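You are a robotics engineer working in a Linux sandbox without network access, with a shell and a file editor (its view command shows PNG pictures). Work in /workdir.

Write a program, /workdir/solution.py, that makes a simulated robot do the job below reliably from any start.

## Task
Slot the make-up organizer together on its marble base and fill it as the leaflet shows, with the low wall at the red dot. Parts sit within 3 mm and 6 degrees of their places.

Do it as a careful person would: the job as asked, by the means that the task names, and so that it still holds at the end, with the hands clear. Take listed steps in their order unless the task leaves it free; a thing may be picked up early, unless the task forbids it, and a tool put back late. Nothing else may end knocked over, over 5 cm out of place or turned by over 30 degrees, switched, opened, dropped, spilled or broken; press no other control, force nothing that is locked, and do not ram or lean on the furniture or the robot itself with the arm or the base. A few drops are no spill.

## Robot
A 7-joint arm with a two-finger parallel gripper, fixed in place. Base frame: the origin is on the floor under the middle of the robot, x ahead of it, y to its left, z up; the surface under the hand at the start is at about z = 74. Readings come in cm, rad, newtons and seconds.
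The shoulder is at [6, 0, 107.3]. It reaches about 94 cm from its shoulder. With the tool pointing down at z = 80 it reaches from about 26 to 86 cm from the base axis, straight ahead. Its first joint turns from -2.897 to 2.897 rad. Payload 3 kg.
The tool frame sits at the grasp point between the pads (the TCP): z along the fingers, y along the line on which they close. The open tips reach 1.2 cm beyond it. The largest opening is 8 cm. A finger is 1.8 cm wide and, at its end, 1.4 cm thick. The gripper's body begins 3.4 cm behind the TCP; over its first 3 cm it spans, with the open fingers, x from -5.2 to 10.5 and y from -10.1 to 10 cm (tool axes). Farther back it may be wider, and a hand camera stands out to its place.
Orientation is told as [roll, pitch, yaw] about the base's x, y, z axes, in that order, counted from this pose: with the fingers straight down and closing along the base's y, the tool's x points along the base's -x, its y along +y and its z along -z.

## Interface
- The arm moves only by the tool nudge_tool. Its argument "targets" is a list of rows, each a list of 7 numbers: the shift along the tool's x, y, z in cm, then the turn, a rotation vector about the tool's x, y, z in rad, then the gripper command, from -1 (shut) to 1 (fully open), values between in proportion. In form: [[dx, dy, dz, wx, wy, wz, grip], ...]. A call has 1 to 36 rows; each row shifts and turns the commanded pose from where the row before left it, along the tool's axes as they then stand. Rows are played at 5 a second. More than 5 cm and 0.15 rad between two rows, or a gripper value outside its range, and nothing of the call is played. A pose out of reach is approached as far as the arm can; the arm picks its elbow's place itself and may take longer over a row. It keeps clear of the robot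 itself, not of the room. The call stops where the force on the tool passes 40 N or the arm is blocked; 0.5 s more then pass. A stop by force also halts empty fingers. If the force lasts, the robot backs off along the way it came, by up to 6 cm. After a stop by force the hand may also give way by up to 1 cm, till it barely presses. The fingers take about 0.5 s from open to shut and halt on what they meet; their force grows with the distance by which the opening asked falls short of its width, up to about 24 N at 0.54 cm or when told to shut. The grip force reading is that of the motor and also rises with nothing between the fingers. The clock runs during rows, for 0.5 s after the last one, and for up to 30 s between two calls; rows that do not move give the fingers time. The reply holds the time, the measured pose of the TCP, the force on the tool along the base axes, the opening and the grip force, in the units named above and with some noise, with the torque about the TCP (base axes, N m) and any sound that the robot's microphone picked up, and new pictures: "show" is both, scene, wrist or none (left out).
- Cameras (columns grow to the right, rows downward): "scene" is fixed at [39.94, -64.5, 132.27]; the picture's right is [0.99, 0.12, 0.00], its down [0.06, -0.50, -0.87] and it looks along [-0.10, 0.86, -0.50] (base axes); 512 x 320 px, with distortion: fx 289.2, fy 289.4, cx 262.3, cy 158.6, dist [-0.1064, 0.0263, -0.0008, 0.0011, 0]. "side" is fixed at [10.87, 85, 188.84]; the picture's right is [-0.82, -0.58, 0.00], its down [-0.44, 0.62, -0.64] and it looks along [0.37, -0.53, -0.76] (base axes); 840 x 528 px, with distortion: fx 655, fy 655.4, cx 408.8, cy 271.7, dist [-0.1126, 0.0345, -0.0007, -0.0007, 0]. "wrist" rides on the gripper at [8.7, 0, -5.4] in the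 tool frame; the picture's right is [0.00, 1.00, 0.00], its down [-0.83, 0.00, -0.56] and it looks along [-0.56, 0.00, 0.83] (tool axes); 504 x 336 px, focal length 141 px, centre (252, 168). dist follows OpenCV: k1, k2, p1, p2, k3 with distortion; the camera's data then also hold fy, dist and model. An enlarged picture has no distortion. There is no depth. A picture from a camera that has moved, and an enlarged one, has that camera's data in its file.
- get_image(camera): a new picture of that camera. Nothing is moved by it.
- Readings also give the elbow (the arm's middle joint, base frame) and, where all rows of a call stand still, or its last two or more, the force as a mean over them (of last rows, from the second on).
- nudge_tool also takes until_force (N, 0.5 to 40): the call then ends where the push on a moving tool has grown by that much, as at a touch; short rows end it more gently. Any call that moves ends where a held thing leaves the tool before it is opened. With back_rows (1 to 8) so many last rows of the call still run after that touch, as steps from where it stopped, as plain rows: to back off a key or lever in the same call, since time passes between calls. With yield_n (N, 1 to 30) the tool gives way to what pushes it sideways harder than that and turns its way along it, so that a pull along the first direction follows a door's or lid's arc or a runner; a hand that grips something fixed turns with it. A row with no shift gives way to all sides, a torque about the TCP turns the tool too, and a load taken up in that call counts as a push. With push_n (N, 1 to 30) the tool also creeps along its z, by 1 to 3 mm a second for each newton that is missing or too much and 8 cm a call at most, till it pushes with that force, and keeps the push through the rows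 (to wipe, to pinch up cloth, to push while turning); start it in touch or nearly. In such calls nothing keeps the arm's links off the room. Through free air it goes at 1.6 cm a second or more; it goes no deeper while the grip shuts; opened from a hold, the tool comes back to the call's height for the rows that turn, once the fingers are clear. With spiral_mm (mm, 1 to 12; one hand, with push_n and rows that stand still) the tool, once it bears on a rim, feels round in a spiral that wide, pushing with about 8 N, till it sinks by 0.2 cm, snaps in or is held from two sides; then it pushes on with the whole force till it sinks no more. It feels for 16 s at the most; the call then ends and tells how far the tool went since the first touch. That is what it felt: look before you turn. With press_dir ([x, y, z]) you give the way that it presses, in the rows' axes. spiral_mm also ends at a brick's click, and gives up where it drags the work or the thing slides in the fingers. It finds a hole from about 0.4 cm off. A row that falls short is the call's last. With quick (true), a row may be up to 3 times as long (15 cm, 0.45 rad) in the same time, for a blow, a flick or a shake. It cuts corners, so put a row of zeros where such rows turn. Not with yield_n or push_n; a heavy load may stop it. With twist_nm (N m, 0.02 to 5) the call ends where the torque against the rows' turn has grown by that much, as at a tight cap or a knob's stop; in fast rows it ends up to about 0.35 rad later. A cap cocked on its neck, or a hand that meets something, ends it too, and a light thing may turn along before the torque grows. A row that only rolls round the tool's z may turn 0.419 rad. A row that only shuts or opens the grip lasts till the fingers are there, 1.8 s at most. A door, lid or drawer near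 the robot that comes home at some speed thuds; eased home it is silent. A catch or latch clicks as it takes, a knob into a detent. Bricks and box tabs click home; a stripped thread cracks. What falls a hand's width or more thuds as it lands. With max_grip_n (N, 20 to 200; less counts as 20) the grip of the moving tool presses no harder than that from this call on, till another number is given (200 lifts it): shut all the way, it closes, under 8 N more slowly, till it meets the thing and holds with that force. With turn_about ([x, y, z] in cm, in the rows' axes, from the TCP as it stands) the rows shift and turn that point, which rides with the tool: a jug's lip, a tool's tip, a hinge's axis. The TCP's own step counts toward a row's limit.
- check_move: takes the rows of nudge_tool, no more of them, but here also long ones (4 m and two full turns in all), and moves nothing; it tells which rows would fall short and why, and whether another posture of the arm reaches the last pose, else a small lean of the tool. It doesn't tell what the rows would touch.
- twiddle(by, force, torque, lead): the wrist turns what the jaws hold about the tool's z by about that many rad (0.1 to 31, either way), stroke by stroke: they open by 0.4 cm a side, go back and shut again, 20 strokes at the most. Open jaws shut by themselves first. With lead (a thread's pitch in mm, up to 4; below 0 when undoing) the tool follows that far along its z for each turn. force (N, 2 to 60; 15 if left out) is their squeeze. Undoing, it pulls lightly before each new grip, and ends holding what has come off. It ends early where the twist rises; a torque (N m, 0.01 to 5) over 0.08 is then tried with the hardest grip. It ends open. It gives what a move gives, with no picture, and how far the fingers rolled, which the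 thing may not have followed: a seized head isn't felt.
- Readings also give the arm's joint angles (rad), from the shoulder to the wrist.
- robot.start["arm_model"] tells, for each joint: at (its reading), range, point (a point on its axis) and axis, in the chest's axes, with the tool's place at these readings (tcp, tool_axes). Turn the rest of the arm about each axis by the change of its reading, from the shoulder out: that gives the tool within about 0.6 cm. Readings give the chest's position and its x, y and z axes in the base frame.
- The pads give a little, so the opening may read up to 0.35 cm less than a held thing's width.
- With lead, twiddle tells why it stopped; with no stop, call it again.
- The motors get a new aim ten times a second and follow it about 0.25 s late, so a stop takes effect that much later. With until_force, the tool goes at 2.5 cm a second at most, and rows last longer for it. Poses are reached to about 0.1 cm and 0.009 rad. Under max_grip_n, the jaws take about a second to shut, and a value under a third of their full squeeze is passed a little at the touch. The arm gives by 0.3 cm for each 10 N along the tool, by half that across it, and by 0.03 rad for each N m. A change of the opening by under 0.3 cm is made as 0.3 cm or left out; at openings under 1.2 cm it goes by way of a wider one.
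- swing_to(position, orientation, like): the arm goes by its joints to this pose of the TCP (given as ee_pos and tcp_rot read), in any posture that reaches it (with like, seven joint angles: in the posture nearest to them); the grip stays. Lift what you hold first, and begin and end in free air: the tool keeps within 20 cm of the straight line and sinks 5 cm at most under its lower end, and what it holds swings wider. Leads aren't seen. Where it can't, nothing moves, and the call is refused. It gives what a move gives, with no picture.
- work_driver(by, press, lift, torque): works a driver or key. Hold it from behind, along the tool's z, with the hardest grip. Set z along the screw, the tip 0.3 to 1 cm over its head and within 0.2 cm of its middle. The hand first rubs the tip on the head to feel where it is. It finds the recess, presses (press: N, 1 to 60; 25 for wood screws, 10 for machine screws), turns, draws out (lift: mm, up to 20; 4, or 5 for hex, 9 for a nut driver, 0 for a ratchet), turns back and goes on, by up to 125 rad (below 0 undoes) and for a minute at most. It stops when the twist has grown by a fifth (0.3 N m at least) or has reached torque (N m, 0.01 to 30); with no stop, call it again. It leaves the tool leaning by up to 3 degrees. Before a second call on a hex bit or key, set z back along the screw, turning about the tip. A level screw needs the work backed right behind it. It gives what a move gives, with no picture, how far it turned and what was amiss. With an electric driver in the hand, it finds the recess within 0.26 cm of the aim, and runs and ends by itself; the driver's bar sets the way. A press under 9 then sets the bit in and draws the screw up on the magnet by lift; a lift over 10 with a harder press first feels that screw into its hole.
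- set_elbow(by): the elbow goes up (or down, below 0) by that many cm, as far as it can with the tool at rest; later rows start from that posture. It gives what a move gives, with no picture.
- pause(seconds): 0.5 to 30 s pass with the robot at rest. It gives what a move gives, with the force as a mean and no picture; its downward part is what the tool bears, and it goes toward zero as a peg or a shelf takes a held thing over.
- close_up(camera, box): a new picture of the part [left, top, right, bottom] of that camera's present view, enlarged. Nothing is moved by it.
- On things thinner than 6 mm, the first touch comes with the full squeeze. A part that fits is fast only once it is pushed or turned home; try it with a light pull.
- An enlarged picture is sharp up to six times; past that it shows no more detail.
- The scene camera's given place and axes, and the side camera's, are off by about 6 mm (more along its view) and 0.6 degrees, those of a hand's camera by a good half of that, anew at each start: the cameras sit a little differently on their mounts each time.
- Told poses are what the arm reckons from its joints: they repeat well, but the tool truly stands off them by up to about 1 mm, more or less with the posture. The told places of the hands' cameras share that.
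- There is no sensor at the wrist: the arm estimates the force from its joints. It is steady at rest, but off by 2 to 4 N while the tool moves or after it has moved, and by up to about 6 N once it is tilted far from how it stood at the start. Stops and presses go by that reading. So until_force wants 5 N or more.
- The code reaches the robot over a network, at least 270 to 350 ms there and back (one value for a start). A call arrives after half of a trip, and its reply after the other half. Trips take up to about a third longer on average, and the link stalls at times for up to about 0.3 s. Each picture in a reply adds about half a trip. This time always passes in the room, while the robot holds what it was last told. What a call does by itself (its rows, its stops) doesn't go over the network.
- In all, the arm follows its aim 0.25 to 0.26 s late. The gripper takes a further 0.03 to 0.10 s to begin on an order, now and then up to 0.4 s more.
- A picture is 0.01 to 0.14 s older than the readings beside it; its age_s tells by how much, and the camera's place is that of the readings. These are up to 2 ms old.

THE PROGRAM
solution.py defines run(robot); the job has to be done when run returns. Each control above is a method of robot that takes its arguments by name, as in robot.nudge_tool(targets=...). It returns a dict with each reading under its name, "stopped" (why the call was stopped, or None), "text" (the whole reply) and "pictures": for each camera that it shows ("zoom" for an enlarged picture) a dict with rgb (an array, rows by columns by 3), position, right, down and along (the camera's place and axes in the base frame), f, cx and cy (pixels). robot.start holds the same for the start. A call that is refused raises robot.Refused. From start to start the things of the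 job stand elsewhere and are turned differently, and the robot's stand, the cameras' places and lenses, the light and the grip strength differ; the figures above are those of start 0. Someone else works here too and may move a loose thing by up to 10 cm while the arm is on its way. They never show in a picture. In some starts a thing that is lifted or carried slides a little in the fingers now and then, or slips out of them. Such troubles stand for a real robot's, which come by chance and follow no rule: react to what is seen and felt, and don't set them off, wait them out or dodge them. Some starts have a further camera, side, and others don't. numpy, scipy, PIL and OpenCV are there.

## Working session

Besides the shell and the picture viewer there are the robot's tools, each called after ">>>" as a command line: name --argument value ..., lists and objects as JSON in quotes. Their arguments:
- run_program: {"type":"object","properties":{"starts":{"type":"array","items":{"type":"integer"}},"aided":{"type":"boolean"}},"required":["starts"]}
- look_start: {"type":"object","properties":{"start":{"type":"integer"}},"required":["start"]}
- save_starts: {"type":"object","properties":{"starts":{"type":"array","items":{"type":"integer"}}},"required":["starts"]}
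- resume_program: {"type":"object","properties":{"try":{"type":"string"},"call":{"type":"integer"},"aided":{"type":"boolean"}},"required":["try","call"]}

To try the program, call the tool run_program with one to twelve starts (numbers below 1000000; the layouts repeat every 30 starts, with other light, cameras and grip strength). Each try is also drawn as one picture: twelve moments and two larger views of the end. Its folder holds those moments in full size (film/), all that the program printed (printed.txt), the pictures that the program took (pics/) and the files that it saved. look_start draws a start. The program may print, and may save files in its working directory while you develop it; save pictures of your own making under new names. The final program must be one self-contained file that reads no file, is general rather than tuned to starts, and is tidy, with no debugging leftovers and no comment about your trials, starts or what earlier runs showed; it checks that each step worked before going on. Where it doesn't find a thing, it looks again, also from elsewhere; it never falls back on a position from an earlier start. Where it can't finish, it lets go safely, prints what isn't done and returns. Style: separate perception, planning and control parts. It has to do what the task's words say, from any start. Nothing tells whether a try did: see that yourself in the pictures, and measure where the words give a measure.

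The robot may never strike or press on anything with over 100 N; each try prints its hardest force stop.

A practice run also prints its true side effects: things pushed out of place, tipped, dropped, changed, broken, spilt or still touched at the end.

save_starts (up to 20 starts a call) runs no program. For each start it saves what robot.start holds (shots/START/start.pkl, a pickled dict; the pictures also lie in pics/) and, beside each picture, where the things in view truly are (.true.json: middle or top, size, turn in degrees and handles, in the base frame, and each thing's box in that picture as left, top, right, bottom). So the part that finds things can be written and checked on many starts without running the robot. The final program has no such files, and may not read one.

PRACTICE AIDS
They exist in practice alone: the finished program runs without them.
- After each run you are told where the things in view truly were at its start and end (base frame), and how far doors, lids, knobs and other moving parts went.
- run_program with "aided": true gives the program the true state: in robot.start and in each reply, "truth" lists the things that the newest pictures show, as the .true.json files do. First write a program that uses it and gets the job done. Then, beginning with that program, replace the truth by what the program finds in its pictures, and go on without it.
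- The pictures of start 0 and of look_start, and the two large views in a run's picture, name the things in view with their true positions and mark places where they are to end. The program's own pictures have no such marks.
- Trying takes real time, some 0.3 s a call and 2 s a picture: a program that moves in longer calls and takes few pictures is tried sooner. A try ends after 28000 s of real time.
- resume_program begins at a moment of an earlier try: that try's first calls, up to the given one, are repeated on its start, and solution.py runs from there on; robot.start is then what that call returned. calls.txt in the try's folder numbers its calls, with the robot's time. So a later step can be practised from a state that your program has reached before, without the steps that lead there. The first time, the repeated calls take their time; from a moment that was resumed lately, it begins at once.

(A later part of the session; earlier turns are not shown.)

```bash
cd /workdir/dev; cat p00_head.py p10_geometry.py p20_shapes.py p25_kit.py
```

```text
import contextlib
import itertools
import math
from dataclasses import dataclass, replace

import cv2
import numpy as np
from scipy import ndimage
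from scipy.linalg import block_diag
from scipy.spatial.transform import Rotation
# ======================================================================================
# Geometry helpers (poses are 4x4 matrices; lengths in cm, angles in rad)
# ======================================================================================

X, Y, Z = np.eye(3)
TOOL_DOWN = np.diag([-1.0, 1.0, -1.0])


def turn(vector):
    return cv2.Rodrigues(np.asarray(vector, float))[0]


def turn_vector(matrix):
    return Rotation.from_matrix(matrix).as_rotvec()


def pose(position=(0, 0, 0), rotation=np.eye(3)):
    result = np.eye(4)
    result[:3, :3], result[:3, 3] = rotation, position
    return result


def inverse(T):
    return pose(-T[:3, :3].T @ T[:3, 3], T[:3, :3].T)


def apply(T, points):
    return np.asarray(points, float) @ T[:3, :3].T + T[:3, 3]


def shifted(T, offset):
    return pose(T[:3, 3] + offset, T[:3, :3])


def twisted(T, twist):
    """The pose shifted and turned about its own origin, along the outer axes."""
    return pose(T[:3, 3] + twist[:3], turn(twist[3:]) @ T[:3, :3])


def turned_about(T, pivot, vector):
    return pose(pivot, turn(vector)) @ shifted(T, -pivot)


def twist_between(A, B):
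    return np.r_[B[:3, 3] - A[:3, 3], turn_vector(B[:3, :3] @ A[:3, :3].T)]


def gap_between(A, B):
    twist = twist_between(A, B)
    return np.linalg.norm(twist[:3]), np.linalg.norm(twist[3:])


def unit(vectors):
    vectors = np.asarray(vectors, float)
    return vectors / np.maximum(np.linalg.norm(vectors, axis=-1, keepdims=True), 1e-9)


def box_corners(low, high):
    return np.array(list(itertools.product(*zip(low, high))), float)


def times(matrices, vectors):
    return (matrices @ np.asarray(vectors)[..., None])[..., 0]


def poses_between(A, B, step, angle=0.1):
    """Evenly spaced poses on the straight way from A to B, without A."""
    twist = twist_between(A, B)
    count = max(1, math.ceil(max(np.divide(gap_between(A, B), (step, angle))) - 1e-6))
    return [twisted(A, twist * k / count) for k in range(1, count + 1)]


def tilt_of(T):
    """How far a pose's z axis is from upright."""
    return math.acos(np.clip(T[2, 2], -1, 1))
# ======================================================================================
# Models of the parts and of the hand
# ======================================================================================

class Boxes:
    """A set of oriented boxes: centres, axes (as columns) and half sizes."""

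    def __init__(self, centres=(), axes=(), halves=()):
        self.centres = np.reshape(centres, (-1, 3))
        self.axes = np.reshape(axes, (-1, 3, 3))
        self.halves = np.reshape(halves, (-1, 3))

    @classmethod
    def spanning(cls, low, high):
        return cls(np.add(low, high) / 2, np.eye(3), np.abs(np.subtract(high, low)) / 2)

    def __add__(self, other):
        return Boxes(np.r_[self.centres, other.centres], np.r_[self.axes, other.axes],
                     np.r_[self.halves, other.halves])

    def __len__(self):
        return len(self.centres)

    def at(self, T):
        return Boxes(apply(T, self.centres), T[:3, :3] @ self.axes, self.halves)

    def grown(self, margin):
        return Boxes(self.centres, self.axes, np.maximum(self.halves + margin, 0.02))

    def only(self, chosen):
        return Boxes(self.centres[chosen], self.axes[chosen], self.halves[chosen])

    @property
    def extents(self):
        """The half sizes along the outer axes."""
        return times(np.abs(self.axes), self.halves)

    @property
    def tops(self):
        return self.centres[:, 2] + self.extents[:, 2]

    def local(self, points):
        """The coordinates of points in each box, as an array by axis, box and point."""
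        lines = self.axes.transpose(2, 0, 1)
        return lines @ np.reshape(points, (-1, 3)).T - (lines * self.centres).sum(2)[..., None]

    def distance(self, points):
        """The signed distance of each point from the nearest box."""
        outside = np.abs(self.local(points)) - self.halves.T[..., None]
        each = np.sqrt((np.maximum(outside, 0) ** 2).sum(0)) + np.minimum(outside.max(0), 0)
        return each.min(0, initial=np.inf).reshape(np.shape(points)[:-1])

    def hide(self, points, eye):
        """Which of the points can't be seen from the eye."""
        if not len(self) or not len(points):
            return np.zeros(len(points), bool)
        low, high = np.minimum(points.min(0), eye), np.maximum(points.max(0), eye)
        near = self.only((np.abs(self.centres - (low + high) / 2)
                          < self.extents + (high - low) / 2).all(1))
        start, halves = near.local(eye), near.halves.T[..., None]
        pace = 1 / (near.local(points) - start + 1e-11)
        middle, spread = -start * pace, halves * np.abs(pace)
        enter, leave = (middle - spread).max(0), (middle + spread).min(0)
        return ((enter < leave) & (enter < 1) & (leave > 0)).any(0)

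    def gap(self, other, limit=3.0):
        """The least gap between the two sets (negative where they overlap), up to a limit."""
        if not len(self) or not len(other):
            return limit
        offsets = other.centres - self.centres[:, None]
        i, j = np.nonzero((np.abs(offsets) - self.extents[:, None] - other.extents < limit).all(-1))
        if not len(i):
            return limit
        mine, theirs = np.swapaxes(self.axes[i], 1, 2), np.swapaxes(other.axes[j], 1, 2)
        crossed = np.cross(mine[:, :, None], theirs[:, None]).reshape(-1, 9, 3)
        lines = np.concatenate([mine, theirs, unit(crossed)], 1)
        gaps = np.abs(times(lines, offsets[i, j]))
        gaps -= times(np.abs(lines @ self.axes[i]), self.halves[i])
        gaps -= times(np.abs(lines @ other.axes[j]), other.halves[j])
        gaps[np.linalg.norm(lines, axis=2) < 0.5] = -np.inf
        return min(limit, gaps.max(1).min())

    def along(self, poses):
        """The boxes at all of these poses."""
        poses = np.asarray(poses)[:, None]
        return Boxes(times(poses[..., :3, :3], self.centres) + poses[..., :3, 3],
                     poses[..., :3, :3] @ self.axes, np.tile(self.halves, (len(poses), 1)))

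    def corners(self):
        signs = box_corners([-1] * 3, [1] * 3)
        offsets = np.einsum("bij,bkj->bki", self.axes, signs * self.halves[:, None])
        return (self.centres[:, None] + offsets).reshape(-1, 3)


class Shape:
    """A rigid thing as points along its edges, coloured points on its skin, and boxes."""

    def __init__(self, size, spacing=0.3):
        self.size, self.spacing = np.array(size, float), spacing
        self.boxes, self.core = Boxes(), Boxes()  # the core hides the shape's own far edges
        self.edges = np.zeros((0, 4, 3))  # point, tangent and the normals of both faces
        self.sharp = np.zeros(0, bool)  # others show only where they are the outline
        self.fillets = np.zeros(0)  # the radii by which the edges are rounded
        self.skin = np.zeros((0, 2, 3))  # point, and normal times area
        self.colours = []

    def edge(self, a, b, face, other_face, sharp=True, fillet=0.0):
        length = np.linalg.norm(b - a)
        count = max(3 if sharp and length > 0.45 else 1, round(length / self.spacing))
        points = a + (b - a) * (np.arange(count)[:, None] + 0.5) / count
        rows = [[point, unit(b - a), face, other_face] for point in points]
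        self.edges = np.r_[self.edges, rows]
        self.sharp = np.r_[self.sharp, [sharp] * count]
        self.fillets = np.r_[self.fillets, [fillet] * count]

    def keep(self, chosen):
        self.edges, self.sharp, self.fillets = (
            values[chosen] for values in (self.edges, self.sharp, self.fillets))

    def join(self, other, T):
        """Takes in the edges and boxes of another shape that stands at T."""
        edges = other.edges @ T[:3, :3].T
        edges[:, 0] += T[:3, 3]
        self.edges, self.sharp = np.r_[self.edges, edges], np.r_[self.sharp, other.sharp]
        self.fillets = np.r_[self.fillets, other.fillets]
        self.boxes, self.core = self.boxes + other.boxes.at(T), self.core + other.core.at(T)

    def fill(self, boxes):
        self.boxes += boxes
        self.core += boxes.grown(-np.minimum(0.24, boxes.halves / 4))

    def mark(self, outline, z, frame=np.eye(4), facing=1):
        """A closed line on a flat face, such as the rim of a hole."""
        points = apply(frame, np.c_[outline, np.full(len(outline), z)])
        for a, b in zip(points, np.roll(points, -1, 0)):
            self.edge(a, b, frame[:3, 2] * facing, frame[:3, 2] * facing)

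    def funnel(self, outline, z, chamfer):
        """The chamfered mouth of a hole in a top face."""
        inner = np.c_[outline, np.full(len(outline), z - chamfer)]
        outer = np.c_[outline * (1 + chamfer / outline.max()), np.full(len(outline), z)]
        for k in range(len(outline)):
            inward = unit(np.cross(Z, inner[k] - inner[k - 1]))
            self.edge(outer[k - 1], outer[k], Z, unit(inward + Z))
            self.edge(inner[k - 1], inner[k], unit(inward + Z), inward)

    def prism(self, outline, low, high, fillet=0.0, frame=np.eye(4), top_outline=None):
        """The edges of an anticlockwise outline, drawn out along z."""
        rings = [np.c_[ring, np.full(len(ring), z)] for ring, z in
                 ((outline, low), (outline if top_outline is None else top_outline, high))]
        sides = unit(np.cross(np.roll(rings[0], -1, 0) - rings[0], rings[1] - rings[0]))
        R = frame[:3, :3]
        for i, side in enumerate(sides):
            for ring, cap in zip(rings, (-Z, Z)):
                a, b = apply(frame, ring[[i, (i + 1) % len(ring)]])
                self.edge(a, b, R @ side, R @ cap, top_outline is None, fillet)
            a, b = apply(frame, [rings[0][i], rings[1][i]])
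            self.edge(a, b, R @ side, R @ sides[i - 1], sharp=side @ sides[i - 1] < 0.8)

    def block(self, low, high, colour, frame=np.eye(4), grain=0.7):
        """A box with a skin; colour is a name, or a function of the point on the skin."""
        low, high = np.array(low, float), np.array(high, float)
        self.fill(Boxes.spanning(low, high).at(frame))
        counts = np.maximum(np.round((high - low) / grain), 1).astype(int)
        ticks = [a + (b - a) * (np.arange(n) + 0.5) / n for a, b, n in zip(low, high, counts)]
        cell = (high - low) / counts
        for axis, (level, sign) in itertools.product(range(3), ((low, -1), (high, 1))):
            grid = [[level[axis]] if k == axis else ticks[k] for k in range(3)]
            points = apply(frame, list(itertools.product(*grid)))
            normal = frame[:3, axis] * sign * cell.prod() / cell[axis]
            self.skin = np.r_[self.skin, [[point, normal] for point in points]]
            self.colours += [colour(point) if callable(colour) else colour for point in points]


def rectangle(a, b, x=0.0, y=0.0):
    return np.array([[a, b], [-a, b], [-a, -b], [a, -b]]) + [x, y]


def circle(radius, x=0.0, y=0.0, count=24):
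    angles = np.arange(count) * math.tau / count
    return radius * np.c_[np.cos(angles), np.sin(angles)] + [x, y]


def rounded(a, b, radius):
    angles = np.linspace(0, math.pi / 2, 4)
    return np.concatenate([
        corner + radius * np.c_[np.cos(angles + k * math.pi / 2), np.sin(angles + k * math.pi / 2)]
        for k, corner in enumerate(rectangle(a - radius, b - radius))])


PITCH = 5.5  # from groove to groove and from slot to slot
GROOVE_DEPTH = 0.8
BASE_HEIGHT = 1.8
MAT_HEIGHT = 0.8
WALL = 0.5
LIPSTICK_HOLE = 3.0
BRUSH_HOLE = 4.0
SLOPE = 1.4 / PITCH  # of the pink walls' tops
UPRIGHT = pose(rotation=turn(X * math.pi / 2))  # stands an outline up in the x-z plane


def base_shape():
    """The origin is in the middle of the top; the red dot lies towards -x."""
    shape = Shape([16, 22, BASE_HEIGHT], 0.5)
    shape.prism(rounded(8, 11, 1.0), -BASE_HEIGHT, 0, 0.05)
    shape.keep(shape.edges[:, 0, 2] > -0.1)
    shape.sharp[:] = False
    for x in (-PITCH, 0, PITCH):
        shape.mark(rectangle(0.3, 9.77, x), -0.12)
    shape.mark(circle(0.49, -6.95, count=12), 0)
    shape.fill(Boxes.spanning([-8, -11, -BASE_HEIGHT], [8, 11, 0]))
    return shape


# What is fixed to the table, from the middle of the base's top as it is first found.
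FURNITURE = {
    "mat": ((-14.7, -39, -2.6), (16.5, 38.9, -1.8)),
    "rack": ((-13.05, 15.3, -1.8), (15.2, 36.7, -0.7)),
    "stand": ((11.85, -35, -1.8), (15.15, -25, 1.2)),
    "table": ((-40.6, -65, -7), (39.9, 66, -2.6)),
    "room wall": ((39.9, -170, -7), (50, 170, 120)),
}
RACK_SLOTS = [np.array([-11.5 + 4.2 * k, 26, -1.5]) for k in range(7)]


def furniture_shape():
    shape = Shape([0, 0, 0], 1.0)
    for name in ("mat", "rack", "stand"):
        low, high = np.array(FURNITURE[name])
        shape.mark(rectangle(*(high - low)[:2] / 2, *(high + low)[:2] / 2), high[2])
    return shape


def leaflet_shape():
    """A sheet that leans back towards +x on a foot; the origin is under its lower edge."""
    shape = Shape([15, 42, 26], 0.8)
    sheet = pose(Z * 0.5, turn(-Y * math.radians(60)))
    for lines in (rectangle(14.85, 21, 14.85), rectangle(14.05, 20.2, 14.85)):
        shape.mark(lines, 0, sheet)
    for a, b in (([9.5, -20], [9.5, 20]), ([18.3, -20], [18.3, 20]), ([1, 0], [26, 0])):
        shape.edge(*apply(sheet, [a + [0], b + [0]]), sheet[:3, 2], sheet[:3, 2])
    shape.fill(Boxes.spanning([0, -21, -0.8], [29.7, 21, 0]).at(sheet))
    shape.fill(Boxes.spanning([0, -21, 0], [15, 21, 0.5]))
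    return shape


def white_wall_shape(height):
    shape = Shape([19.4, WALL, height], 0.25)
    top, floor = height / 2, height / 2 - (height - GROOVE_DEPTH) / 2
    slots = np.array([1.5, 0.5, -0.5, -1.5]) * PITCH
    outline = [(-9.7, -top), (9.7, -top), (9.7, top)]
    for x in slots:
        outline += [(x + 0.5, top), (x + 0.3, top - 0.3), (x + 0.3, floor),
                    (x - 0.3, floor), (x - 0.3, top - 0.3), (x - 0.5, top)]
    shape.prism(np.array(outline + [(-9.7, top)]), -WALL / 2, WALL / 2, 0.04, UPRIGHT)
    shape.block(-shape.size / 2, shape.size / 2, "white", grain=1.0)
    shape.core = Boxes.spanning([-9.6, -0.2, 0.1 - top], [9.6, 0.2, floor - 0.1])
    for left, right in zip(np.r_[slots, -10], np.r_[10, slots]):
        shape.core += Boxes.spanning([left + 0.4, -0.2, floor - 0.1], [right - 0.4, 0.2, top - 0.2])
    return shape


def pink_wall_shape():
    """The tall end lies towards +x."""
    shape = Shape([14, WALL, 6.2], 0.25)
    outline = [(-7, -3.1)]
    for x in (-PITCH, 0, PITCH):
        roof = -3.1 + (4.4 + x * SLOPE) / 2
        outline += [(x - 0.3, -3.1), (x - 0.3, roof), (x + 0.3, roof), (x + 0.3, -3.1)]
    outline += [(7, -3.1), (7, 1.3 + 7 * SLOPE), (-7, 1.3 - 7 * SLOPE)]
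    shape.prism(np.array(outline), -WALL / 2, WALL / 2, 0.04, UPRIGHT)
< truncated lines 357-370 >
...() < hole.max() - 0.14
        return "hole" if in_hole else wood

    shape.block(-shape.size / 2, shape.size / 2, colour)
    return shape


def bottle_shape():
    shape = Shape([4.8, 4.8, 11.2])
    shape.prism(rounded(2.4, 2.4, 0.47), -5.6, 2.8, 0.4)
    shape.prism(circle(1.18), 2.8, 5.43)
    shape.mark(circle(1.01), 5.6)
    for k in range(4):
        shape.mark(rectangle(1.8, 1.5, 0, 0.5), 2.4,
                   pose(rotation=turn(Z * k * math.pi / 2)) @ UPRIGHT)

    def colour(point):
        on_label = abs(point[2] - 0.5) < 1.5 and np.abs(point[:2]).min() < 1.8
        return "white" if on_label else "peach"

    shape.block([-2.4, -2.4, -5.6], [2.4, 2.4, 2.8], colour)
    shape.block([-1.1, -1.1, 2.8], [1.1, 1.1, 5.6], "black")
    return shape


def lipstick_shape(colour):
    shape = Shape([2, 2, 7.4], 0.25)
    shape.prism(rounded(1, 1, 0.25), -3.7, 3.66, 0.2)
    seam = np.c_[rectangle(1, 1), [-0.9] * 4]
    for a, b in zip(seam, np.roll(seam, -1, 0)):
        face = unit((a + b) * [1, 1, 0])
        shape.edge(a, b, face, face)
    shape.block(-shape.size / 2, shape.size / 2,
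                lambda point: "gold" if point[2] < -0.9 else colour, grain=0.5)
    return shape


def brush_shape(colour, head_radius):
    shape = Shape([1.2, 1.2, 15], 0.4)
    shape.prism(circle(0.58), -7.5, 2.0)
    shape.prism(circle(0.63), 2.0, 4.0)
    shape.prism(circle(0.6), 4.0, 6.4, top_outline=circle(head_radius))
    shape.prism(circle(head_radius), 6.4, 7.5, top_outline=circle(head_radius * 0.55))
    shape.block([-0.5, -0.5, -7.5], [0.5, 0.5, 2.0], colour, grain=0.5)
    shape.fill(Boxes.spanning([-0.6, -0.6, 2.0], [0.6, 0.6, 4.8]))
    head = np.array([0.9 * head_radius] * 2)
    shape.fill(Boxes.spanning([*-head, 4.8], [*head, 7.5]))
    return shape


def finger_shape(opening):
    """The lines of the fingers that show sharply in the wrist camera."""
    shape = Shape([1.8, opening + 2.9, 1.8], 0.06)
    for side, line in itertools.product((1, -1), (((0.985, -0.45), (0.985, 0.8)),
                                                  ((1.465, -0.45), (1.465, 0.8)),
                                                  ((0.4, 1.1), (1.3, 1.1)))):
        shape.edge(*(np.array([0.9, side * (opening / 2 + y), z]) for y, z in line), X, X)
    return shape


def finger_boxes(opening):
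    """The pads, shanks and roots of both fingers, in the tool's frame."""
    boxes = Boxes()
    for side in (1, -1):
        for width, inner, outer, back, front in ((0.9, 0, 1.45, -0.6, 1.2),
                                                 (1.0, 1.0, 2.0, -1.4, -0.6),
                                                 (1.05, 1.0, 2.55, -3.4, -1.4)):
            boxes += Boxes.spanning([-width, side * (opening / 2 + inner), back],
                                    [width, side * (opening / 2 + outer), front])
    return boxes


HAND_BODY = (Boxes.spanning([-2.0, -10.1, -6.0], [2.0, 10.1, -3.4])
             + Boxes.spanning([-3.0, -10.3, -11.3], [3.0, 10.3, -6.0])
             + Boxes.spanning([-5.3, -1.7, -8.4], [-2.0, 1.7, -4.7])
             + Boxes.spanning([-3.4, -9.0, -15.6], [3.4, 4.5, -11.3])
             + Boxes.spanning([-1.5, 4.5, -13.0], [1.5, 10.3, -11.3]))
HAND_CAMERA = (Boxes([9.25, 0, -6.85], turn(-Y * 0.593), [1.35, 1.35, 1.35])
               + Boxes([5.6, 0, -8.9], turn(-Y * 0.4), [3.0, 0.5, 0.5]))


def hand_boxes(opening):
    return finger_boxes(opening) + HAND_BODY + HAND_CAMERA
# ======================================================================================
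# The kit: sorts of parts, ways to hold them, and the leaflet's steps
# ======================================================================================

@dataclass
class Grasp:
    tool: np.ndarray  # the tool's pose in the part's frame
    width: float
    cost: float = 0.0
    held: bool = False  # whether it is the grasp that the hand has now

    @property
    def edgewise(self):
        """Whether the fingertips pinch a wall by its top and bottom edges."""
        return abs(self.tool[2, 1]) > 0.7


class Kind:
    """A sort of part. Each spot to hold it by is a closing axis, a pad centre, a width, a cost."""

    def __init__(self, name, shape, turns, spots, sunk=0.0):
        self.name, self.shape, self.height = name, shape, shape.size[2]
        self.sunk = sunk  # how deep it may stand in the furniture
        self.flat, self.round = shape.size[1] == WALL, turns > 4
        self.hollow = "hole" in shape.colours
        self.symmetries = np.array([pose(rotation=turn(Z * math.tau * k / turns))
                                    for k in range(turns)])
        self.lying = pose(Z * shape.size[1] / 2, turn(X * math.pi / 2))
        self.skin = Skin(shape)
        self.grasps = []
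        for (axis, pad, width, cost), roll in itertools.product(spots, range(48)):
            ahead = turn(axis * roll * math.tau / 48) @ (X if axis[2] else -Z)
            tool = pose(pad - 0.3 * ahead, np.c_[np.cross(axis, ahead), axis, ahead])
            if (HAND_BODY + HAND_CAMERA).at(tool).gap(shape.boxes) > 0.35:
                self.grasps.append(Grasp(tool, width, cost))


def edge_grasps(spans):
    """Ways to pinch a wall that lies on its face, across spans from its bottom to its top."""
    grasps = []
    for (x, bottom, top), face, axis, lean in itertools.product(
            spans, (Y, -Y), (Z, -Z), (0, 0.25, -0.25, 0.5, -0.5)):
        ahead = turn(Z * lean) @ -face
        over = 0.15 + 1.2 * math.cos(lean) + 0.9 * math.sin(abs(lean))
        tool = pose([x, 0, (bottom + top) / 2] + face * over,
                    np.c_[np.cross(axis, ahead), axis, ahead])
        grasps.append(Grasp(tool, top - bottom, 4 + 0.1 * abs(x) + 8 * abs(lean)))
    return grasps


def white_wall(name, height):
    spots = [(Y, np.array([x, 0, z]), WALL, 0.12 * abs(x) + cost)
             for x in (0, 4.2, -4.2, 5.5, -5.5, 6.8, -6.8, 8.3, -8.3)
             for z, cost in ((height / 2 - 1, 0), (height / 2 - 0.5, 0.5), (0.8 - height / 2, 2))]
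    kind = Kind(name, white_wall_shape(height), 2, spots, GROOVE_DEPTH)
    kind.grasps += edge_grasps([(x, -height / 2, height / 2) for x in (0, 4.3, -4.3, 6.7, -6.7)])
    return kind


def pink_wall():
    spots = [(axis, np.array([x, 0, z]), WALL, 0.15 * abs(x - 1) + cost)
             for axis in (Y, -Y) for x in (-2.75, 2.2, 2.75)
             for z, cost in ((0.2 + x * SLOPE, 0), (-2.3, 2))]
    kind = Kind("pink wall", pink_wall_shape(), 1, spots, GROOVE_DEPTH)
    kind.grasps += edge_grasps([(x, -3.1, 1.3 + (x + 0.9) * SLOPE) for x in (-3.9, -1.6, 1.6, 3.9)])
    return kind


def block(name, shape, levels):
    """A square part; levels are the heights of the pads over its middle, with their costs."""
    half = shape.size[0] / 2
    sideways = [(0, 0)] + [(sign * max(half - 0.9, 0.6), 0.8) for sign in (1, -1)]
    return Kind(name, shape, 4, [(Y, np.array([x, 0, z]), 2 * half, cost + extra)
                                 for z, cost in levels for x, extra in sideways])


def lipstick(colour):
    return block(f"{colour} lipstick", lipstick_shape(colour), [(2.6, 0), (1.6, 0.2), (0, 1), (-2.6, 2)])


def brush(colour, head_radius):
    spots = [(Y, np.array([x, 0, z]), 1.2, cost + 1.5 * abs(x))
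             for z, cost in ((3.0, 0), (1.0, 0.3), (-1.0, 1)) for x in (0, 0.6, -0.6)]
    kind = Kind(f"{colour} brush", brush_shape(colour, head_radius), 24, spots, 3.0)
    slope = (head_radius - 0.58) / 13.9
    kind.lying = pose(Z * (0.58 + 7.5 * slope), turn(X * (math.pi / 2 - slope)))
    head = kind.shape.boxes.only([-1]).grown(0.2)
    for grasp in kind.grasps:  # the head should not hide the tip from the wrist camera
        grasp.cost += 4 * head.hide(-7 * Z[None], apply(grasp.tool, HAND_CAMERA.centres[0] + 1.4 * Z))[0]
    return kind


@dataclass(eq=False)
class Step:
    kind: Kind
    seat: np.ndarray  # the part's pose in the base's frame
    depth: float  # how far the part goes down from where it first engages
    host: "Step" = None  # the step of the holder that it goes into


def leaflet_steps():
    """The steps in the leaflet's order. Seen from the red dot, +y is to the left."""
    def step(kind, x, y, foot, depth, yaw=0.0):
        return Step(kind, pose([x, y, foot + kind.height / 2], turn(Z * yaw)), depth)

    def filling(kind, host, depth):
        return Step(kind, shifted(host.seat, Z * ((host.kind.height + kind.height) / 2 - depth)),
                    depth, host)

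    pink = pink_wall()
    dark = block("dark holder", holder_shape(7.4, "dark", circle(0.66, count=16)),
                 [(2.9, 0), (3.3, 0.5), (1.8, 0.1), (0.5, 0.5), (-2.4, 1)])
    pale = block("pale holder", holder_shape(5.4, "pale", rectangle(1.06, 1.06)),
                 [(2.0, 0), (2.4, 0.6), (1.0, 0.1), (-1.4, 1)])
    bottle = block("bottle", bottle_shape(), [(2.3, 0), (1.0, 0.3), (-1.0, 0.6), (-2.8, 1.5), (-4.3, 3)])
    bottle.grasps += Kind("cap", bottle.shape, 4, [(Y, Z * 4.3, 2.4, 0.6)]).grasps
    whites = [step(white_wall(name, height), x, 0, -GROOVE_DEPTH, GROOVE_DEPTH, math.pi / 2)
              for name, height, x in (("tall wall", 6.6, PITCH), ("medium wall", 5.2, 0),
                                      ("low wall", 3.8, -PITCH))]
    pinks = [step(pink, 0, y * PITCH, 0, 5.8) for y in (-1.5, -0.5, 0.5, 1.5)]
    back = [step(kind, PITCH / 2, y, 0, 5.8) for kind, y in ((dark, PITCH), (dark, -PITCH), (bottle, 0))]
    front = [step(pale, -PITCH / 2, y, 0, 4.4) for y in (PITCH, -PITCH, 0)]
    lipsticks = [filling(lipstick(colour), front[k], LIPSTICK_HOLE)
                 for colour, k in (("red", 0), ("orange", 2), ("purple", 1))]
    brushes = [filling(brush("teal", 1.4), back[0], BRUSH_HOLE),
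               filling(brush("yellow", 1.1), back[1], BRUSH_HOLE)]
    return whites + pinks + back + front + lipsticks + brushes


class Part:
    def __init__(self, kind, T):
        self.kind, self.pose = kind, T
        self.step = None  # the step that it serves, once it is in the organizer
        self.handy = False  # whether it has been stood on a free spot
        self.vouched = False  # whether a close look has set a doubt about it right
        self.troubles = 0

    @property
    def boxes(self):
        return self.kind.shape.boxes.at(self.pose)


class Scene:
    """What is known of the table: the base, the things that stay, and the parts."""

    def __init__(self, table):
        self.table = table
        self.base_shape, self.base = base_shape(), None
        self.fixtures = {"table": Boxes.spanning([20, -150, table - 5], [150, 150, table])}
        self.parts = []
        self.slots = []  # for each slot of the rack, the pose of its floor and its length

    def furnish(self, T):
        self.table = T[2, 3] - BASE_HEIGHT - MAT_HEIGHT
        self.fixtures.update({name: Boxes.spanning(*corners).at(T)
                              for name, corners in FURNITURE.items()})

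    def obstacles(self, *without):
        boxes = sum(self.fixtures.values(), Boxes())
        if self.base is not None:
            boxes += self.base_shape.boxes.at(self.base)
        return boxes + self.others(*without)

    def others(self, *without):
        return sum((part.boxes for part in self.parts if part not in without), Boxes())

    def floor(self, points):
        """The height of the table or the mat under each point."""
        level = np.asarray(points) * [1, 1, 0] + Z * (self.table + MAT_HEIGHT / 2)
        return self.table + MAT_HEIGHT * (self.fixtures["mat"].distance(level) < 0)

    def region(self, centre=None, radius=np.inf):
        """The corners of the space over the table in which loose parts may be."""
        corners = self.fixtures["table"].corners()
        low, high = corners.min(0) + 1, corners.max(0) - 1
        if centre is not None:
            low, high = np.maximum(low, centre - radius), np.minimum(high, centre + radius)
        return np.r_[low[:2], self.table + 0.8], np.r_[high[:2], self.table + 13]

    def loose(self):
        return [part for part in self.parts if part.step is None]

    def seated(self, step):
        return next((part for part in self.parts if part.step is step), None)

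    def open_for(self, step):
        """Whether a step's place is there and empty."""
        return not self.seated(step) and (step.host is None or bool(self.seated(step.host)))

    def assembly(self):
        """The base and what is seated on it, as one shape in the base's frame."""
        shape = base_shape()
        for part in self.parts:
            if part.step:
                shape.join(part.kind.shape, part.step.seat)
        return shape

    def outlines(self):
        """The shapes of all that is known, with their poses."""
        fixed, boxes = Shape([0, 0, 0], 0.5), sum(self.fixtures.values(), Boxes())
        for centre, axes, (a, b, height) in zip(boxes.centres, boxes.axes, boxes.halves):
            fixed.prism(rectangle(a, b), -height, height, frame=pose(centre, axes))
        return ([(fixed, np.eye(4)), (self.base_shape, self.base)]
                + [(part.kind.shape, part.pose) for part in self.parts])

    def seat(self, step):
        return self.base @ step.seat

    def in_place(self, kind, T, step):
        seat = self.seat(step)
        if kind.round:  # a brush leans in its hole, and its height shows poorly
            return np.abs(T - seat)[:3, 3].max() < 0.9 and tilt_of(T) < 0.11
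        miss = inverse(seat) @ nearest_turn(kind, T, seat)
        shift, angles = (0.3, [0.04, 0.021, 0.03]) if kind.flat else (0.5, 0.1)
        return (np.linalg.norm(miss[:3, 3]) < shift
                and (np.abs(turn_vector(miss[:3, :3])) < angles).all())

    def locked(self, part):
        """Whether parts that were put in later keep this one from coming out."""
        later = [other for other in self.parts[self.parts.index(part) + 1:] if other.step]
        if part.step and part.kind.flat:
            return any(not other.kind.flat or other.boxes.gap(part.boxes) < 0 for other in later)
        return bool(part.step) and any(other.step.host is part.step for other in later)

    def record(self, part, step):
        """Notes a part as seated; the parts are listed in the order in which they went in."""
        self.parts.remove(part)
        self.parts.append(part)
        part.step, part.pose = step, nearest_turn(part.kind, self.seat(step), part.pose)

    def take_stock(self, steps):
        """Counts loose parts as seated that turn out to be in a place of their kind."""
        for step, part in itertools.product(steps, self.loose()):
            if (part.kind is step.kind and not self.seated(step)
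                    and self.in_place(part.kind, part.pose, step)):
                self.record(part, step)


def nearest_turn(kind, T, other):
    """The pose of a part that looks the same as T and is turned most like the other one."""
    return max((T @ symmetry for symmetry in kind.symmetries),
               key=lambda turned: (turned[:3, :3] * other[:3, :3]).sum())
```

```bash
cd /workdir/dev; cat p60_plan.py
```

```text
# ======================================================================================
# Planning: grasps, places and ways between them
# ======================================================================================

@dataclass
class Goal:
    """A pose of a part, the way up that frees it, and from how high it may be let go."""
    pose: np.ndarray
    lift: float = 2.5
    drop: float = 0.0
    cost: float = 0.0
    actual: np.ndarray = None  # where the part is, if the closing fingers are to turn it first


@dataclass
class Dock:
    """A pose at which a part is taken or left, and the ways there with and without it."""
    tool: np.ndarray
    bare: np.ndarray
    laden: np.ndarray
    posture: np.ndarray
    opening: float
    cost: float
    goal: Goal


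@dataclass
class Move:
    part: Part
    grasp: Grasp
    take: Dock
    leave: Dock
    step: Step = None  # none where the part is only put down elsewhere


def shortfall(gap, wanted):
    """A cost that grows as a gap gets smaller than wanted."""
    return np.maximum(0, 1 - gap / wanted) ** 2


class Planner:
    LEAVING_GAPS = (0.4, 0.8, 1.25)  # beside the open pads, the best first

    def __init__(self, arm, scene):
        self.arm, self.scene = arm, scene
        self.refused = []  # postures that the robot would not go to

    def arm_gaps(self, postures, obstacles):
        centres, radii = self.arm.balls(postures)
        tall = obstacles.only(obstacles.tops > (centres[..., 2] - radii).min() - 4)
        return np.minimum((tall.distance(centres) - radii).min(-1), 4.0)

    def posture(self, T, obstacles, near=None, pull=0.0):
        """The most comfortable posture for a pose that keeps the arm clear, and its cost."""
        Q = self.arm.postures(T)
        slack = np.minimum(Q - self.arm.low, self.arm.high - Q)
        bend = Q[:, 3] - self.arm.straight
        cost = (0.5 * Q[:, 2] ** 2 + 0.15 * Q[:, 4] ** 2 + 3 * shortfall(slack, 0.45).sum(1)
                + 6 * shortfall(bend, 0.8) + 5 * shortfall(self.arm.high[3] - Q[:, 3], 0.55))
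        for refused in self.refused:
            cost += 12 * (np.abs(Q - refused).max(1) < 0.3)
        if near is not None:
            cost += pull * ((Q - near) ** 2).sum(1)
        order = [i for i in np.argsort(cost) if slack[i].min() > 0.07 and bend[i] > 0.22][:40]
        if not order:
            return None, np.inf
        gaps = self.arm_gaps(Q[order], obstacles)
        cost = np.where(gaps > 0.8, cost[order] + 5 * shortfall(gaps, 4), np.inf)
        return (Q[order][cost.argmin()] if np.isfinite(cost.min()) else None), cost.min()

    def follows(self, T, posture, obstacles):
        """Whether the arm gets from a posture to a pose nearby without a flip."""
        q, _ = self.posture(T, obstacles, posture, 8)
        return q is not None and np.abs(q - posture).max() < 0.8

    @staticmethod
    def crowding(poses, opening, obstacles, held=False):
        """The cost of the hand's nearness to the obstacles at these poses.

        A plan keeps some room in reserve, which may be used up once the part is held.
        """
        fingers = finger_boxes(opening).along(poses).gap(obstacles, 0.8)
        if fingers < (-0.1 if held else 0.1):
            return np.inf
        body = (HAND_BODY + HAND_CAMERA).along(poses).gap(obstacles, 1.6)
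        return np.inf if body < (0.05 if held else 0.35) else 2 * shortfall(fingers, 0.8) + 3 * shortfall(body, 1.6)

    def dock(self, part, grasp, goal, obstacles, gaps):
        """The best way to have the hand at a part's pose; gaps are those beside the open pads."""
        tool, held = shifted(goal.pose, Z * goal.drop) @ grasp.tool, grasp.held
        laden = shifted(tool, Z * (goal.lift - goal.drop))
        if not (self.arm.may_reach(tool) and np.isfinite(
                self.crowding([tool], grasp.width + 2 * min(gaps), obstacles, held))):
            return None
        posture, cost = self.posture(tool, obstacles)
        if posture is None or not self.follows(laden, posture, obstacles):
            return None
        cost += self.crowding(poses_between(tool, laden, 1.0), grasp.width, obstacles, held)
        own = part.kind.shape.boxes.at(goal.pose if goal.actual is None else goal.actual)
        body, best = HAND_BODY + HAND_CAMERA, None
        body_room = min(0.3, body.at(tool).gap(own) - 0.05) if held else 0.3
        for (rank, gap), (extra, way) in itertools.product(
                enumerate(gaps), ((0, -tool[:3, 2]), (0.4, unit(Z - tool[:3, 2])), (0.8, Z))):
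            if best is not None and best.cost < cost + extra + 0.7 * rank:
                continue
            opening, bare = min(grasp.width + 2 * gap, 8.0), shifted(tool, 7 * way)
            path = [tool] + poses_between(tool, bare, 1.2)
            total = cost + extra + 0.7 * rank + self.crowding(path, opening, obstacles, held)
            if (total < (best.cost if best else np.inf)
                    and body.along(path).gap(own) > body_room
                    and finger_boxes(opening).along(path).gap(own) > (0.1 if held else 0.25)
                    and finger_boxes(opening).at(bare).gap(own) > 0.8
                    and self.follows(bare, posture, obstacles)):
                best = Dock(tool, bare, laden, posture, opening, total, goal)
        return best

    @staticmethod
    def options(part, grasp, goals, symmetries):
        """The goals in all their turns that could suit a grasp, the likeliest first."""
        if not goals:
            return []
        poses = np.array([goal.pose for goal in goals])[:, None] @ symmetries
        leans = np.arccos(np.clip(-poses[..., 2, :3] @ grasp.tool[:3, 2], -1, 1))
        steepest = math.radians(100 if part.kind.flat else 72)
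        return sorted((replace(goals[i], pose=poses[i, k], cost=goals[i].cost + 2 * leans[i, k] ** 2)
                       for i, k in zip(*np.nonzero(leans < steepest))), key=lambda goal: goal.cost)

    def best_dock(self, part, grasp, options, obstacles, gaps, limit=np.inf):
        best = None
        for goal in options:
            if goal.cost >= limit:
                break
            dock = self.dock(part, grasp, goal, obstacles, gaps)
            if dock is not None and dock.cost + goal.cost < limit:
                dock.cost += goal.cost
                best, limit = dock, dock.cost
        return best

    def release(self, part, grasp, goals, symmetries):
        """The best dock at which to leave a part that is held so."""
        return self.best_dock(part, grasp, self.options(part, grasp, goals, symmetries),
                              self.scene.obstacles(part), self.LEAVING_GAPS)

    def freeing_lift(self, part):
        """How far a part has to go up to be clear of what is around it."""
        around, lift = self.scene.obstacles(part), 1.3
        while lift < 7 and part.boxes.at(pose(Z * lift)).gap(around) < 0.2:
            lift += 0.4
        return lift + 1.2

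    @staticmethod
    def rough_sources(part, grasp, lift):
        """The poses to which the closing fingers could turn a part, about the level of the pads."""
        T, pivot = part.pose, apply(part.pose, Z * grasp.tool[2, 3])
        if grasp.edgewise:
            axis, costs = T[:3, 1], {angle: 8 * angle for angle in (0.15, 0.3)}
            pivot = apply(T, grasp.tool[:3, 3])
        elif part.kind.flat:
            axis, costs = T[:3, 0], {angle: 12 * angle for angle in (0.07, 0.14, 0.21, 0.33, 0.45)}
        else:
            # A pad that stops short of a corner squeezes the part away like a pip.
            ahead = max(np.cross(grasp.tool[:3, 1], (T @ part.kind.symmetries)[:, 2, :3]),
                        key=np.linalg.norm)
            to_end = part.kind.shape.size @ np.abs(ahead) / 2 - abs(apply(grasp.tool, 0.3 * Z) @ ahead)
            axis, costs = Z, {}
            for angle in (0.17, 0.35, 0.52, 0.68):
                corner = grasp.width / 2 * math.sin(angle) - to_end * math.cos(angle)
                if corner < 0.5:
                    costs[angle] = 3 * angle + 8 * max(corner, 0)
        return [Goal(turned_about(T, pivot, axis * sign * angle), lift, cost=cost, actual=T)
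                for angle, cost in costs.items() for sign in (1, -1)]

    def transfer(self, part, goals, ignoring=(), rough=False):
        """The grasp and the two docks that best bring a part to one of the goals."""
        kind, obstacles = part.kind, self.scene.obstacles(part, *ignoring)
        if kind.flat:
            gaps = (0.6, 0.4, 0.9, 1.2) if rough else (0.6, 0.4)
        else:
            gaps = (1.6, 1.1) if rough else (1.1, 0.6, 0.35)
        lift, candidates = self.freeing_lift(part), []
        for grasp in kind.grasps:
            sources = self.rough_sources(part, grasp, lift) if rough else [Goal(part.pose, lift)]
            here = [goal for goal in self.options(part, grasp, sources, kind.symmetries)
                    if self.arm.may_reach(goal.pose @ grasp.tool)]
            there = here and self.options(part, grasp, goals, kind.symmetries)
            if there:
                candidates.append((grasp.cost + here[0].cost + there[0].cost, grasp, here, there))
        best, limit = None, np.inf
        for bound, grasp, here, there in sorted(candidates, key=lambda item: item[0]):
            if bound + 0.5 >= limit:
                break
            take = self.best_dock(part, grasp, here, obstacles, gaps,
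                                  limit - grasp.cost - there[0].cost)
            leave = take and self.best_dock(part, grasp, there, obstacles, self.LEAVING_GAPS,
                                            limit - grasp.cost - take.cost)
            if leave:
                best, limit = Move(part, grasp, take, leave), grasp.cost + take.cost + leave.cost
        return best

    @staticmethod
    def seat_goals(step, seat):
        """A holder's cell leaves no room for fingers, so it may slide down the last bit."""
        drops = (0, 0.6, 1.0, 1.4, 1.9) if step.kind.hollow else (0,)
        return [Goal(seat, step.depth + 1.2, drop, 1.2 * drop) for drop in drops]

    def seating(self, part, step, ignoring=()):
        goals = self.seat_goals(step, self.scene.seat(step))
        move = self.transfer(part, goals, ignoring)
        if move is None and part.kind.flat:
            move = self.transfer(part, goals, ignoring, rough=True)
        return move and replace(move, step=step)

    def shifting(self, part, ignoring=()):
        """A move that leaves a part on a free spot: standing if it can, else lying."""
        for standing, rough in ((True, False), (True, True), (False, False), (False, True)):
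            move = self.transfer(part, self.rest_goals(part, standing), ignoring, rough)
            if move:
                return move
        return None

    def in_the_way(self, other, move):
        for dock in (move.take, move.leave):
            path = [dock.tool] + poses_between(dock.tool, dock.bare, 1.2) + [dock.laden]
            if (self.crowding(path, dock.opening, other.boxes) > 2.5
                    or self.arm_gaps(dock.posture[None], other.boxes)[0] < 2):
                return True
        return False

    def next_move(self, step):
        """The next move towards a step: it may first bring the part nearer or clear the way."""
        loose, seat = self.scene.loose(), self.scene.seat(step)
        way_in = step.kind.shape.boxes.along([shifted(seat, Z * lift) for lift in (0, 2, 4, 6)])
        astray = sorted((part for part in loose if part.boxes.gap(way_in) < 0.05),
                        key=lambda part: part.kind is step.kind)
        if astray and (len(astray) > 1 or astray[0].kind is not step.kind):
            return self.shifting(astray[0])
        parts = astray or sorted((part for part in loose if part.kind is step.kind),
                                 key=lambda part: (part.troubles, np.hypot(*part.pose[:2, 3])))
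        awkward = [part for part in parts if not part.handy]
        moves = itertools.chain((self.seating(part, step) for part in parts),
                                (self.shifting(part) for part in awkward))
        move = next(filter(None, moves), None)
        if move:
            return move
        movable = [part for part in loose if not part.kind.flat]
        hopes = itertools.chain((self.seating(part, step, movable) for part in parts),
                                (self.shifting(part, movable) for part in awkward))
        for hope in filter(None, hopes):
            blockers = [part for part in movable
                        if part is not hope.part and self.in_the_way(part, hope)]
            LOG('  blockers', [part.kind.name for part in blockers])  #DEV
            for part in sorted(blockers, key=lambda part: np.hypot(*part.pose[:2, 3])):
                move = self.shifting(part)
                if move:
                    return move
        return None

    def free_spots(self, part, radius, count=3):
        """Roomy, level places on the table or the mat, within easy reach."""
        low, high = self.scene.region()
        ticks = [np.arange(a + radius + 3, b - radius - 3, 2.0) for a, b in zip(low[:2], high[:2])]
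        grid = np.stack(np.meshgrid(*ticks, [0]), -1).reshape(-1, 3)
        grid[:, 2] = self.scene.floor(grid)
        ring = np.c_[circle(radius + 1.5, count=8), np.zeros(8)]
        level = (self.scene.floor(grid[:, None] + ring) == grid[:, 2:]).all(1)
        things = self.scene.obstacles(part)
        room = things.only(things.tops > self.scene.table + MAT_HEIGHT + 0.3).distance(grid + 2 * Z)
        cost = (6 * shortfall(room, radius + 12) + (np.hypot(*grid[:, :2].T) - 55) ** 2 / 200
                + np.linalg.norm(grid - part.pose[:3, 3], axis=1) / 80
                + 8 * shortfall(np.linalg.norm(grid - self.scene.base[:3, 3], axis=1), 32))
        cost[~level | (room < radius + 2.5)] = np.inf
        spots = []
        while len(spots) < count and np.isfinite(cost.min()):
            spots.append((grid[cost.argmin()], cost.min()))
            cost[np.linalg.norm(grid - spots[-1][0], axis=1) < 10] = np.inf
        return spots

    def rest_goals(self, part, standing):
        """Poses in which a part can be left on the table, to be taken anew."""
        kind = part.kind
        if standing and kind.flat:
            return self.slot_goals(part)
        if standing and kind.round:
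            return []
        stance = pose(Z * kind.height / 2) if standing else kind.lying
        radius = 0.7 * kind.shape.size[0] if standing else 0.55 * kind.shape.size.max()
        return [Goal(pose(spot, turn(Z * (math.atan2(spot[1], spot[0]) + yaw))) @ stance, cost=cost)
                for spot, cost in self.free_spots(part, radius)
                for yaw in np.arange(2 if standing else 8) * math.pi / 4]

    def slot_goals(self, part):
        """The ways in which a wall can stand in a free slot of the rack: upright or on its end."""
        shape, others, goals = part.kind.shape, self.scene.others(part), []
        length, _, height = shape.size
        for (floor, room), yaw in itertools.product(self.scene.slots, (0, math.pi)):
            stances = [(pose([x * (room - height - 2), 0, length / 2], turn(Y * math.pi / 2)), 4)
                       for x in (0, 0.5, -0.5)]
            for stance, cost in stances + [(pose(Z * height / 2), 0)] * bool(room >= length):
                T = floor @ pose(rotation=turn(Z * yaw)) @ stance
                if shape.boxes.at(T).gap(others) > 0.5:
                    goals.append(Goal(T, GROOVE_DEPTH + 1.2, cost=cost))
        return goals

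    def hanging_goals(self, part):
        """Poses in which a part just touches the table, tilted as it is now or a little less."""
        goals, R = [], part.pose[:3, :3]
        for (spot, cost), yaw, lean in itertools.product(
                self.free_spots(part, 0.55 * part.kind.shape.size.max()),
                np.arange(8) * math.pi / 4, (0 * X, X, -X, Y, -Y)):
            turned = pose(rotation=turn(0.4 * lean) @ turn(Z * yaw) @ R)
            lowest = part.kind.shape.boxes.at(turned).corners()[:, 2].min()
            goals.append(Goal(shifted(turned, spot - Z * lowest), cost=cost + 3 * lean @ lean))
        return goals

    def viewpoint(self, mount, target, wish, posture, swivel=0.0):
        """A posture high over the table that has the camera on a target, from near a wished place."""
        obstacles, best, least = self.scene.obstacles(), None, np.inf
        outward = unit(wish * [1, 1, 0])
        shifts = [out * outward + side * np.cross(Z, outward) + up * Z for out, side, up in
                  itertools.product((0, -5, 5, -10, 10, -17, 17, -25), (0, -6, 6), (0, 5, 10))]
        for shift in sorted(shifts, key=np.linalg.norm):
            eye, price = wish + shift, np.linalg.norm(shift) / 4
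            if price >= least:
                break
            sight = unit(target - eye)
            price += 2 * obstacles.hide((target - 7 * sight)[None], eye)[0]
            for extra, pitch in itertools.product((0, 0.6, -0.6), (0.3, 0.6)):
                right = turn(Z * (math.atan2(eye[1], eye[0]) + swivel + extra)) @ Y
                right = unit(right - sight * (sight @ right))
                R = np.c_[np.cross(right, sight), right, sight] @ turn(Y * (0.6 - pitch))
                T = pose(eye - R @ mount[:3, 3], R)
                hand = hand_boxes(8).at(T)
                if (np.hypot(*T[:2, 3]) > 27 and hand.corners()[:, 2].min() > self.scene.table + 14
                        and hand.gap(obstacles) > 2.5):
                    q, cost = self.posture(T, obstacles, posture, 0.05)
                    cost += price + abs(extra) + 2 * (pitch - 0.3)
                    if cost < least:
                        best, least = q, cost
        return best

    def passable(self, q0, q1, load, obstacles):
        """Whether the joints can go straight from one posture to another."""
        count = max(2, math.ceil(np.abs(q1 - q0).max() / 0.035))
        Q = q0 + np.linspace(0, 1, count + 1)[1:-1, None] * (q1 - q0)
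        ends = np.array([self.arm.tool(q)[:3, 3] for q in (q0, q1)])
        swept = Boxes()
        for q in Q:
            T = self.arm.tool(q)
            distance = np.linalg.norm(ends - T[:3, 3], axis=1).min()
            if np.hypot(*T[:2, 3]) < 24:
                return False
            swept += load.grown(min(2.5, 0.2 * distance)).at(T)
        return swept.gap(obstacles, 0.5) > 0 and self.arm_gaps(Q, obstacles).min() > 0.6

    def escape(self, posture, load, obstacles):
        """The short straight way that best gets the hand and its load out of a tight place."""
        T = self.arm.tool(posture)

        def room(offset):
            q, _ = self.posture(shifted(T, offset), obstacles, posture, 8)
            if q is None or np.abs(q - posture).max() > 0.8:
                return -np.inf
            gaps = [load.at(shifted(T, offset * k / 4)).gap(obstacles, 3) for k in (1, 2, 3, 4)]
            return 4 * min(gaps) + gaps[-1] + 0.1 * offset[2]

        return max((5 * unit([x, y, 1]) for x, y in itertools.product((0, -0.5, 0.5, -1.2, 1.2), repeat=2)),
                   key=room)

    def route(self, q0, q1, load, obstacles):
        """Postures by which the hand and its load get from q0 to q1, the last being q1."""
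        if self.passable(q0, q1, load, obstacles):
            return [q1]
        ends = [(q, self.arm.tool(q)) for q in (q0, q1)]
        top = max(T[2, 3] for _, T in ends)
        known = {}

        def via(end, rise, pull):
            if (end, rise, pull) not in known:
                q, T = ends[end]
                lifted = shifted(T, np.r_[-pull * unit(T[:2, 3]), top + rise - T[2, 3]])
                found = q
                if gap_between(T, lifted)[0] > 0.5:
                    found = self.posture(lifted, obstacles, q, 2)[0]
                    if found is not None and (np.abs(found - q).max() > 1.2
                                              or not self.passable(q, found, load, obstacles)):
                        found = None
                known[end, rise, pull] = found
            return known[end, rise, pull]

        choices = itertools.product((0, 3, 6, 10, 15, 22, 30), (0, 6, 14), (0, 6, 14))
        for rise, first, second in sorted(choices, key=lambda c: 2 * c[0] + c[1] + c[2]):
            a, b = via(0, rise, first), via(1, rise, second)
            if a is not None and b is not None and self.passable(a, b, load, obstacles):
                return [q for q in (a, b) if q is not q0 and q is not q1] + [q1]
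        return None
```

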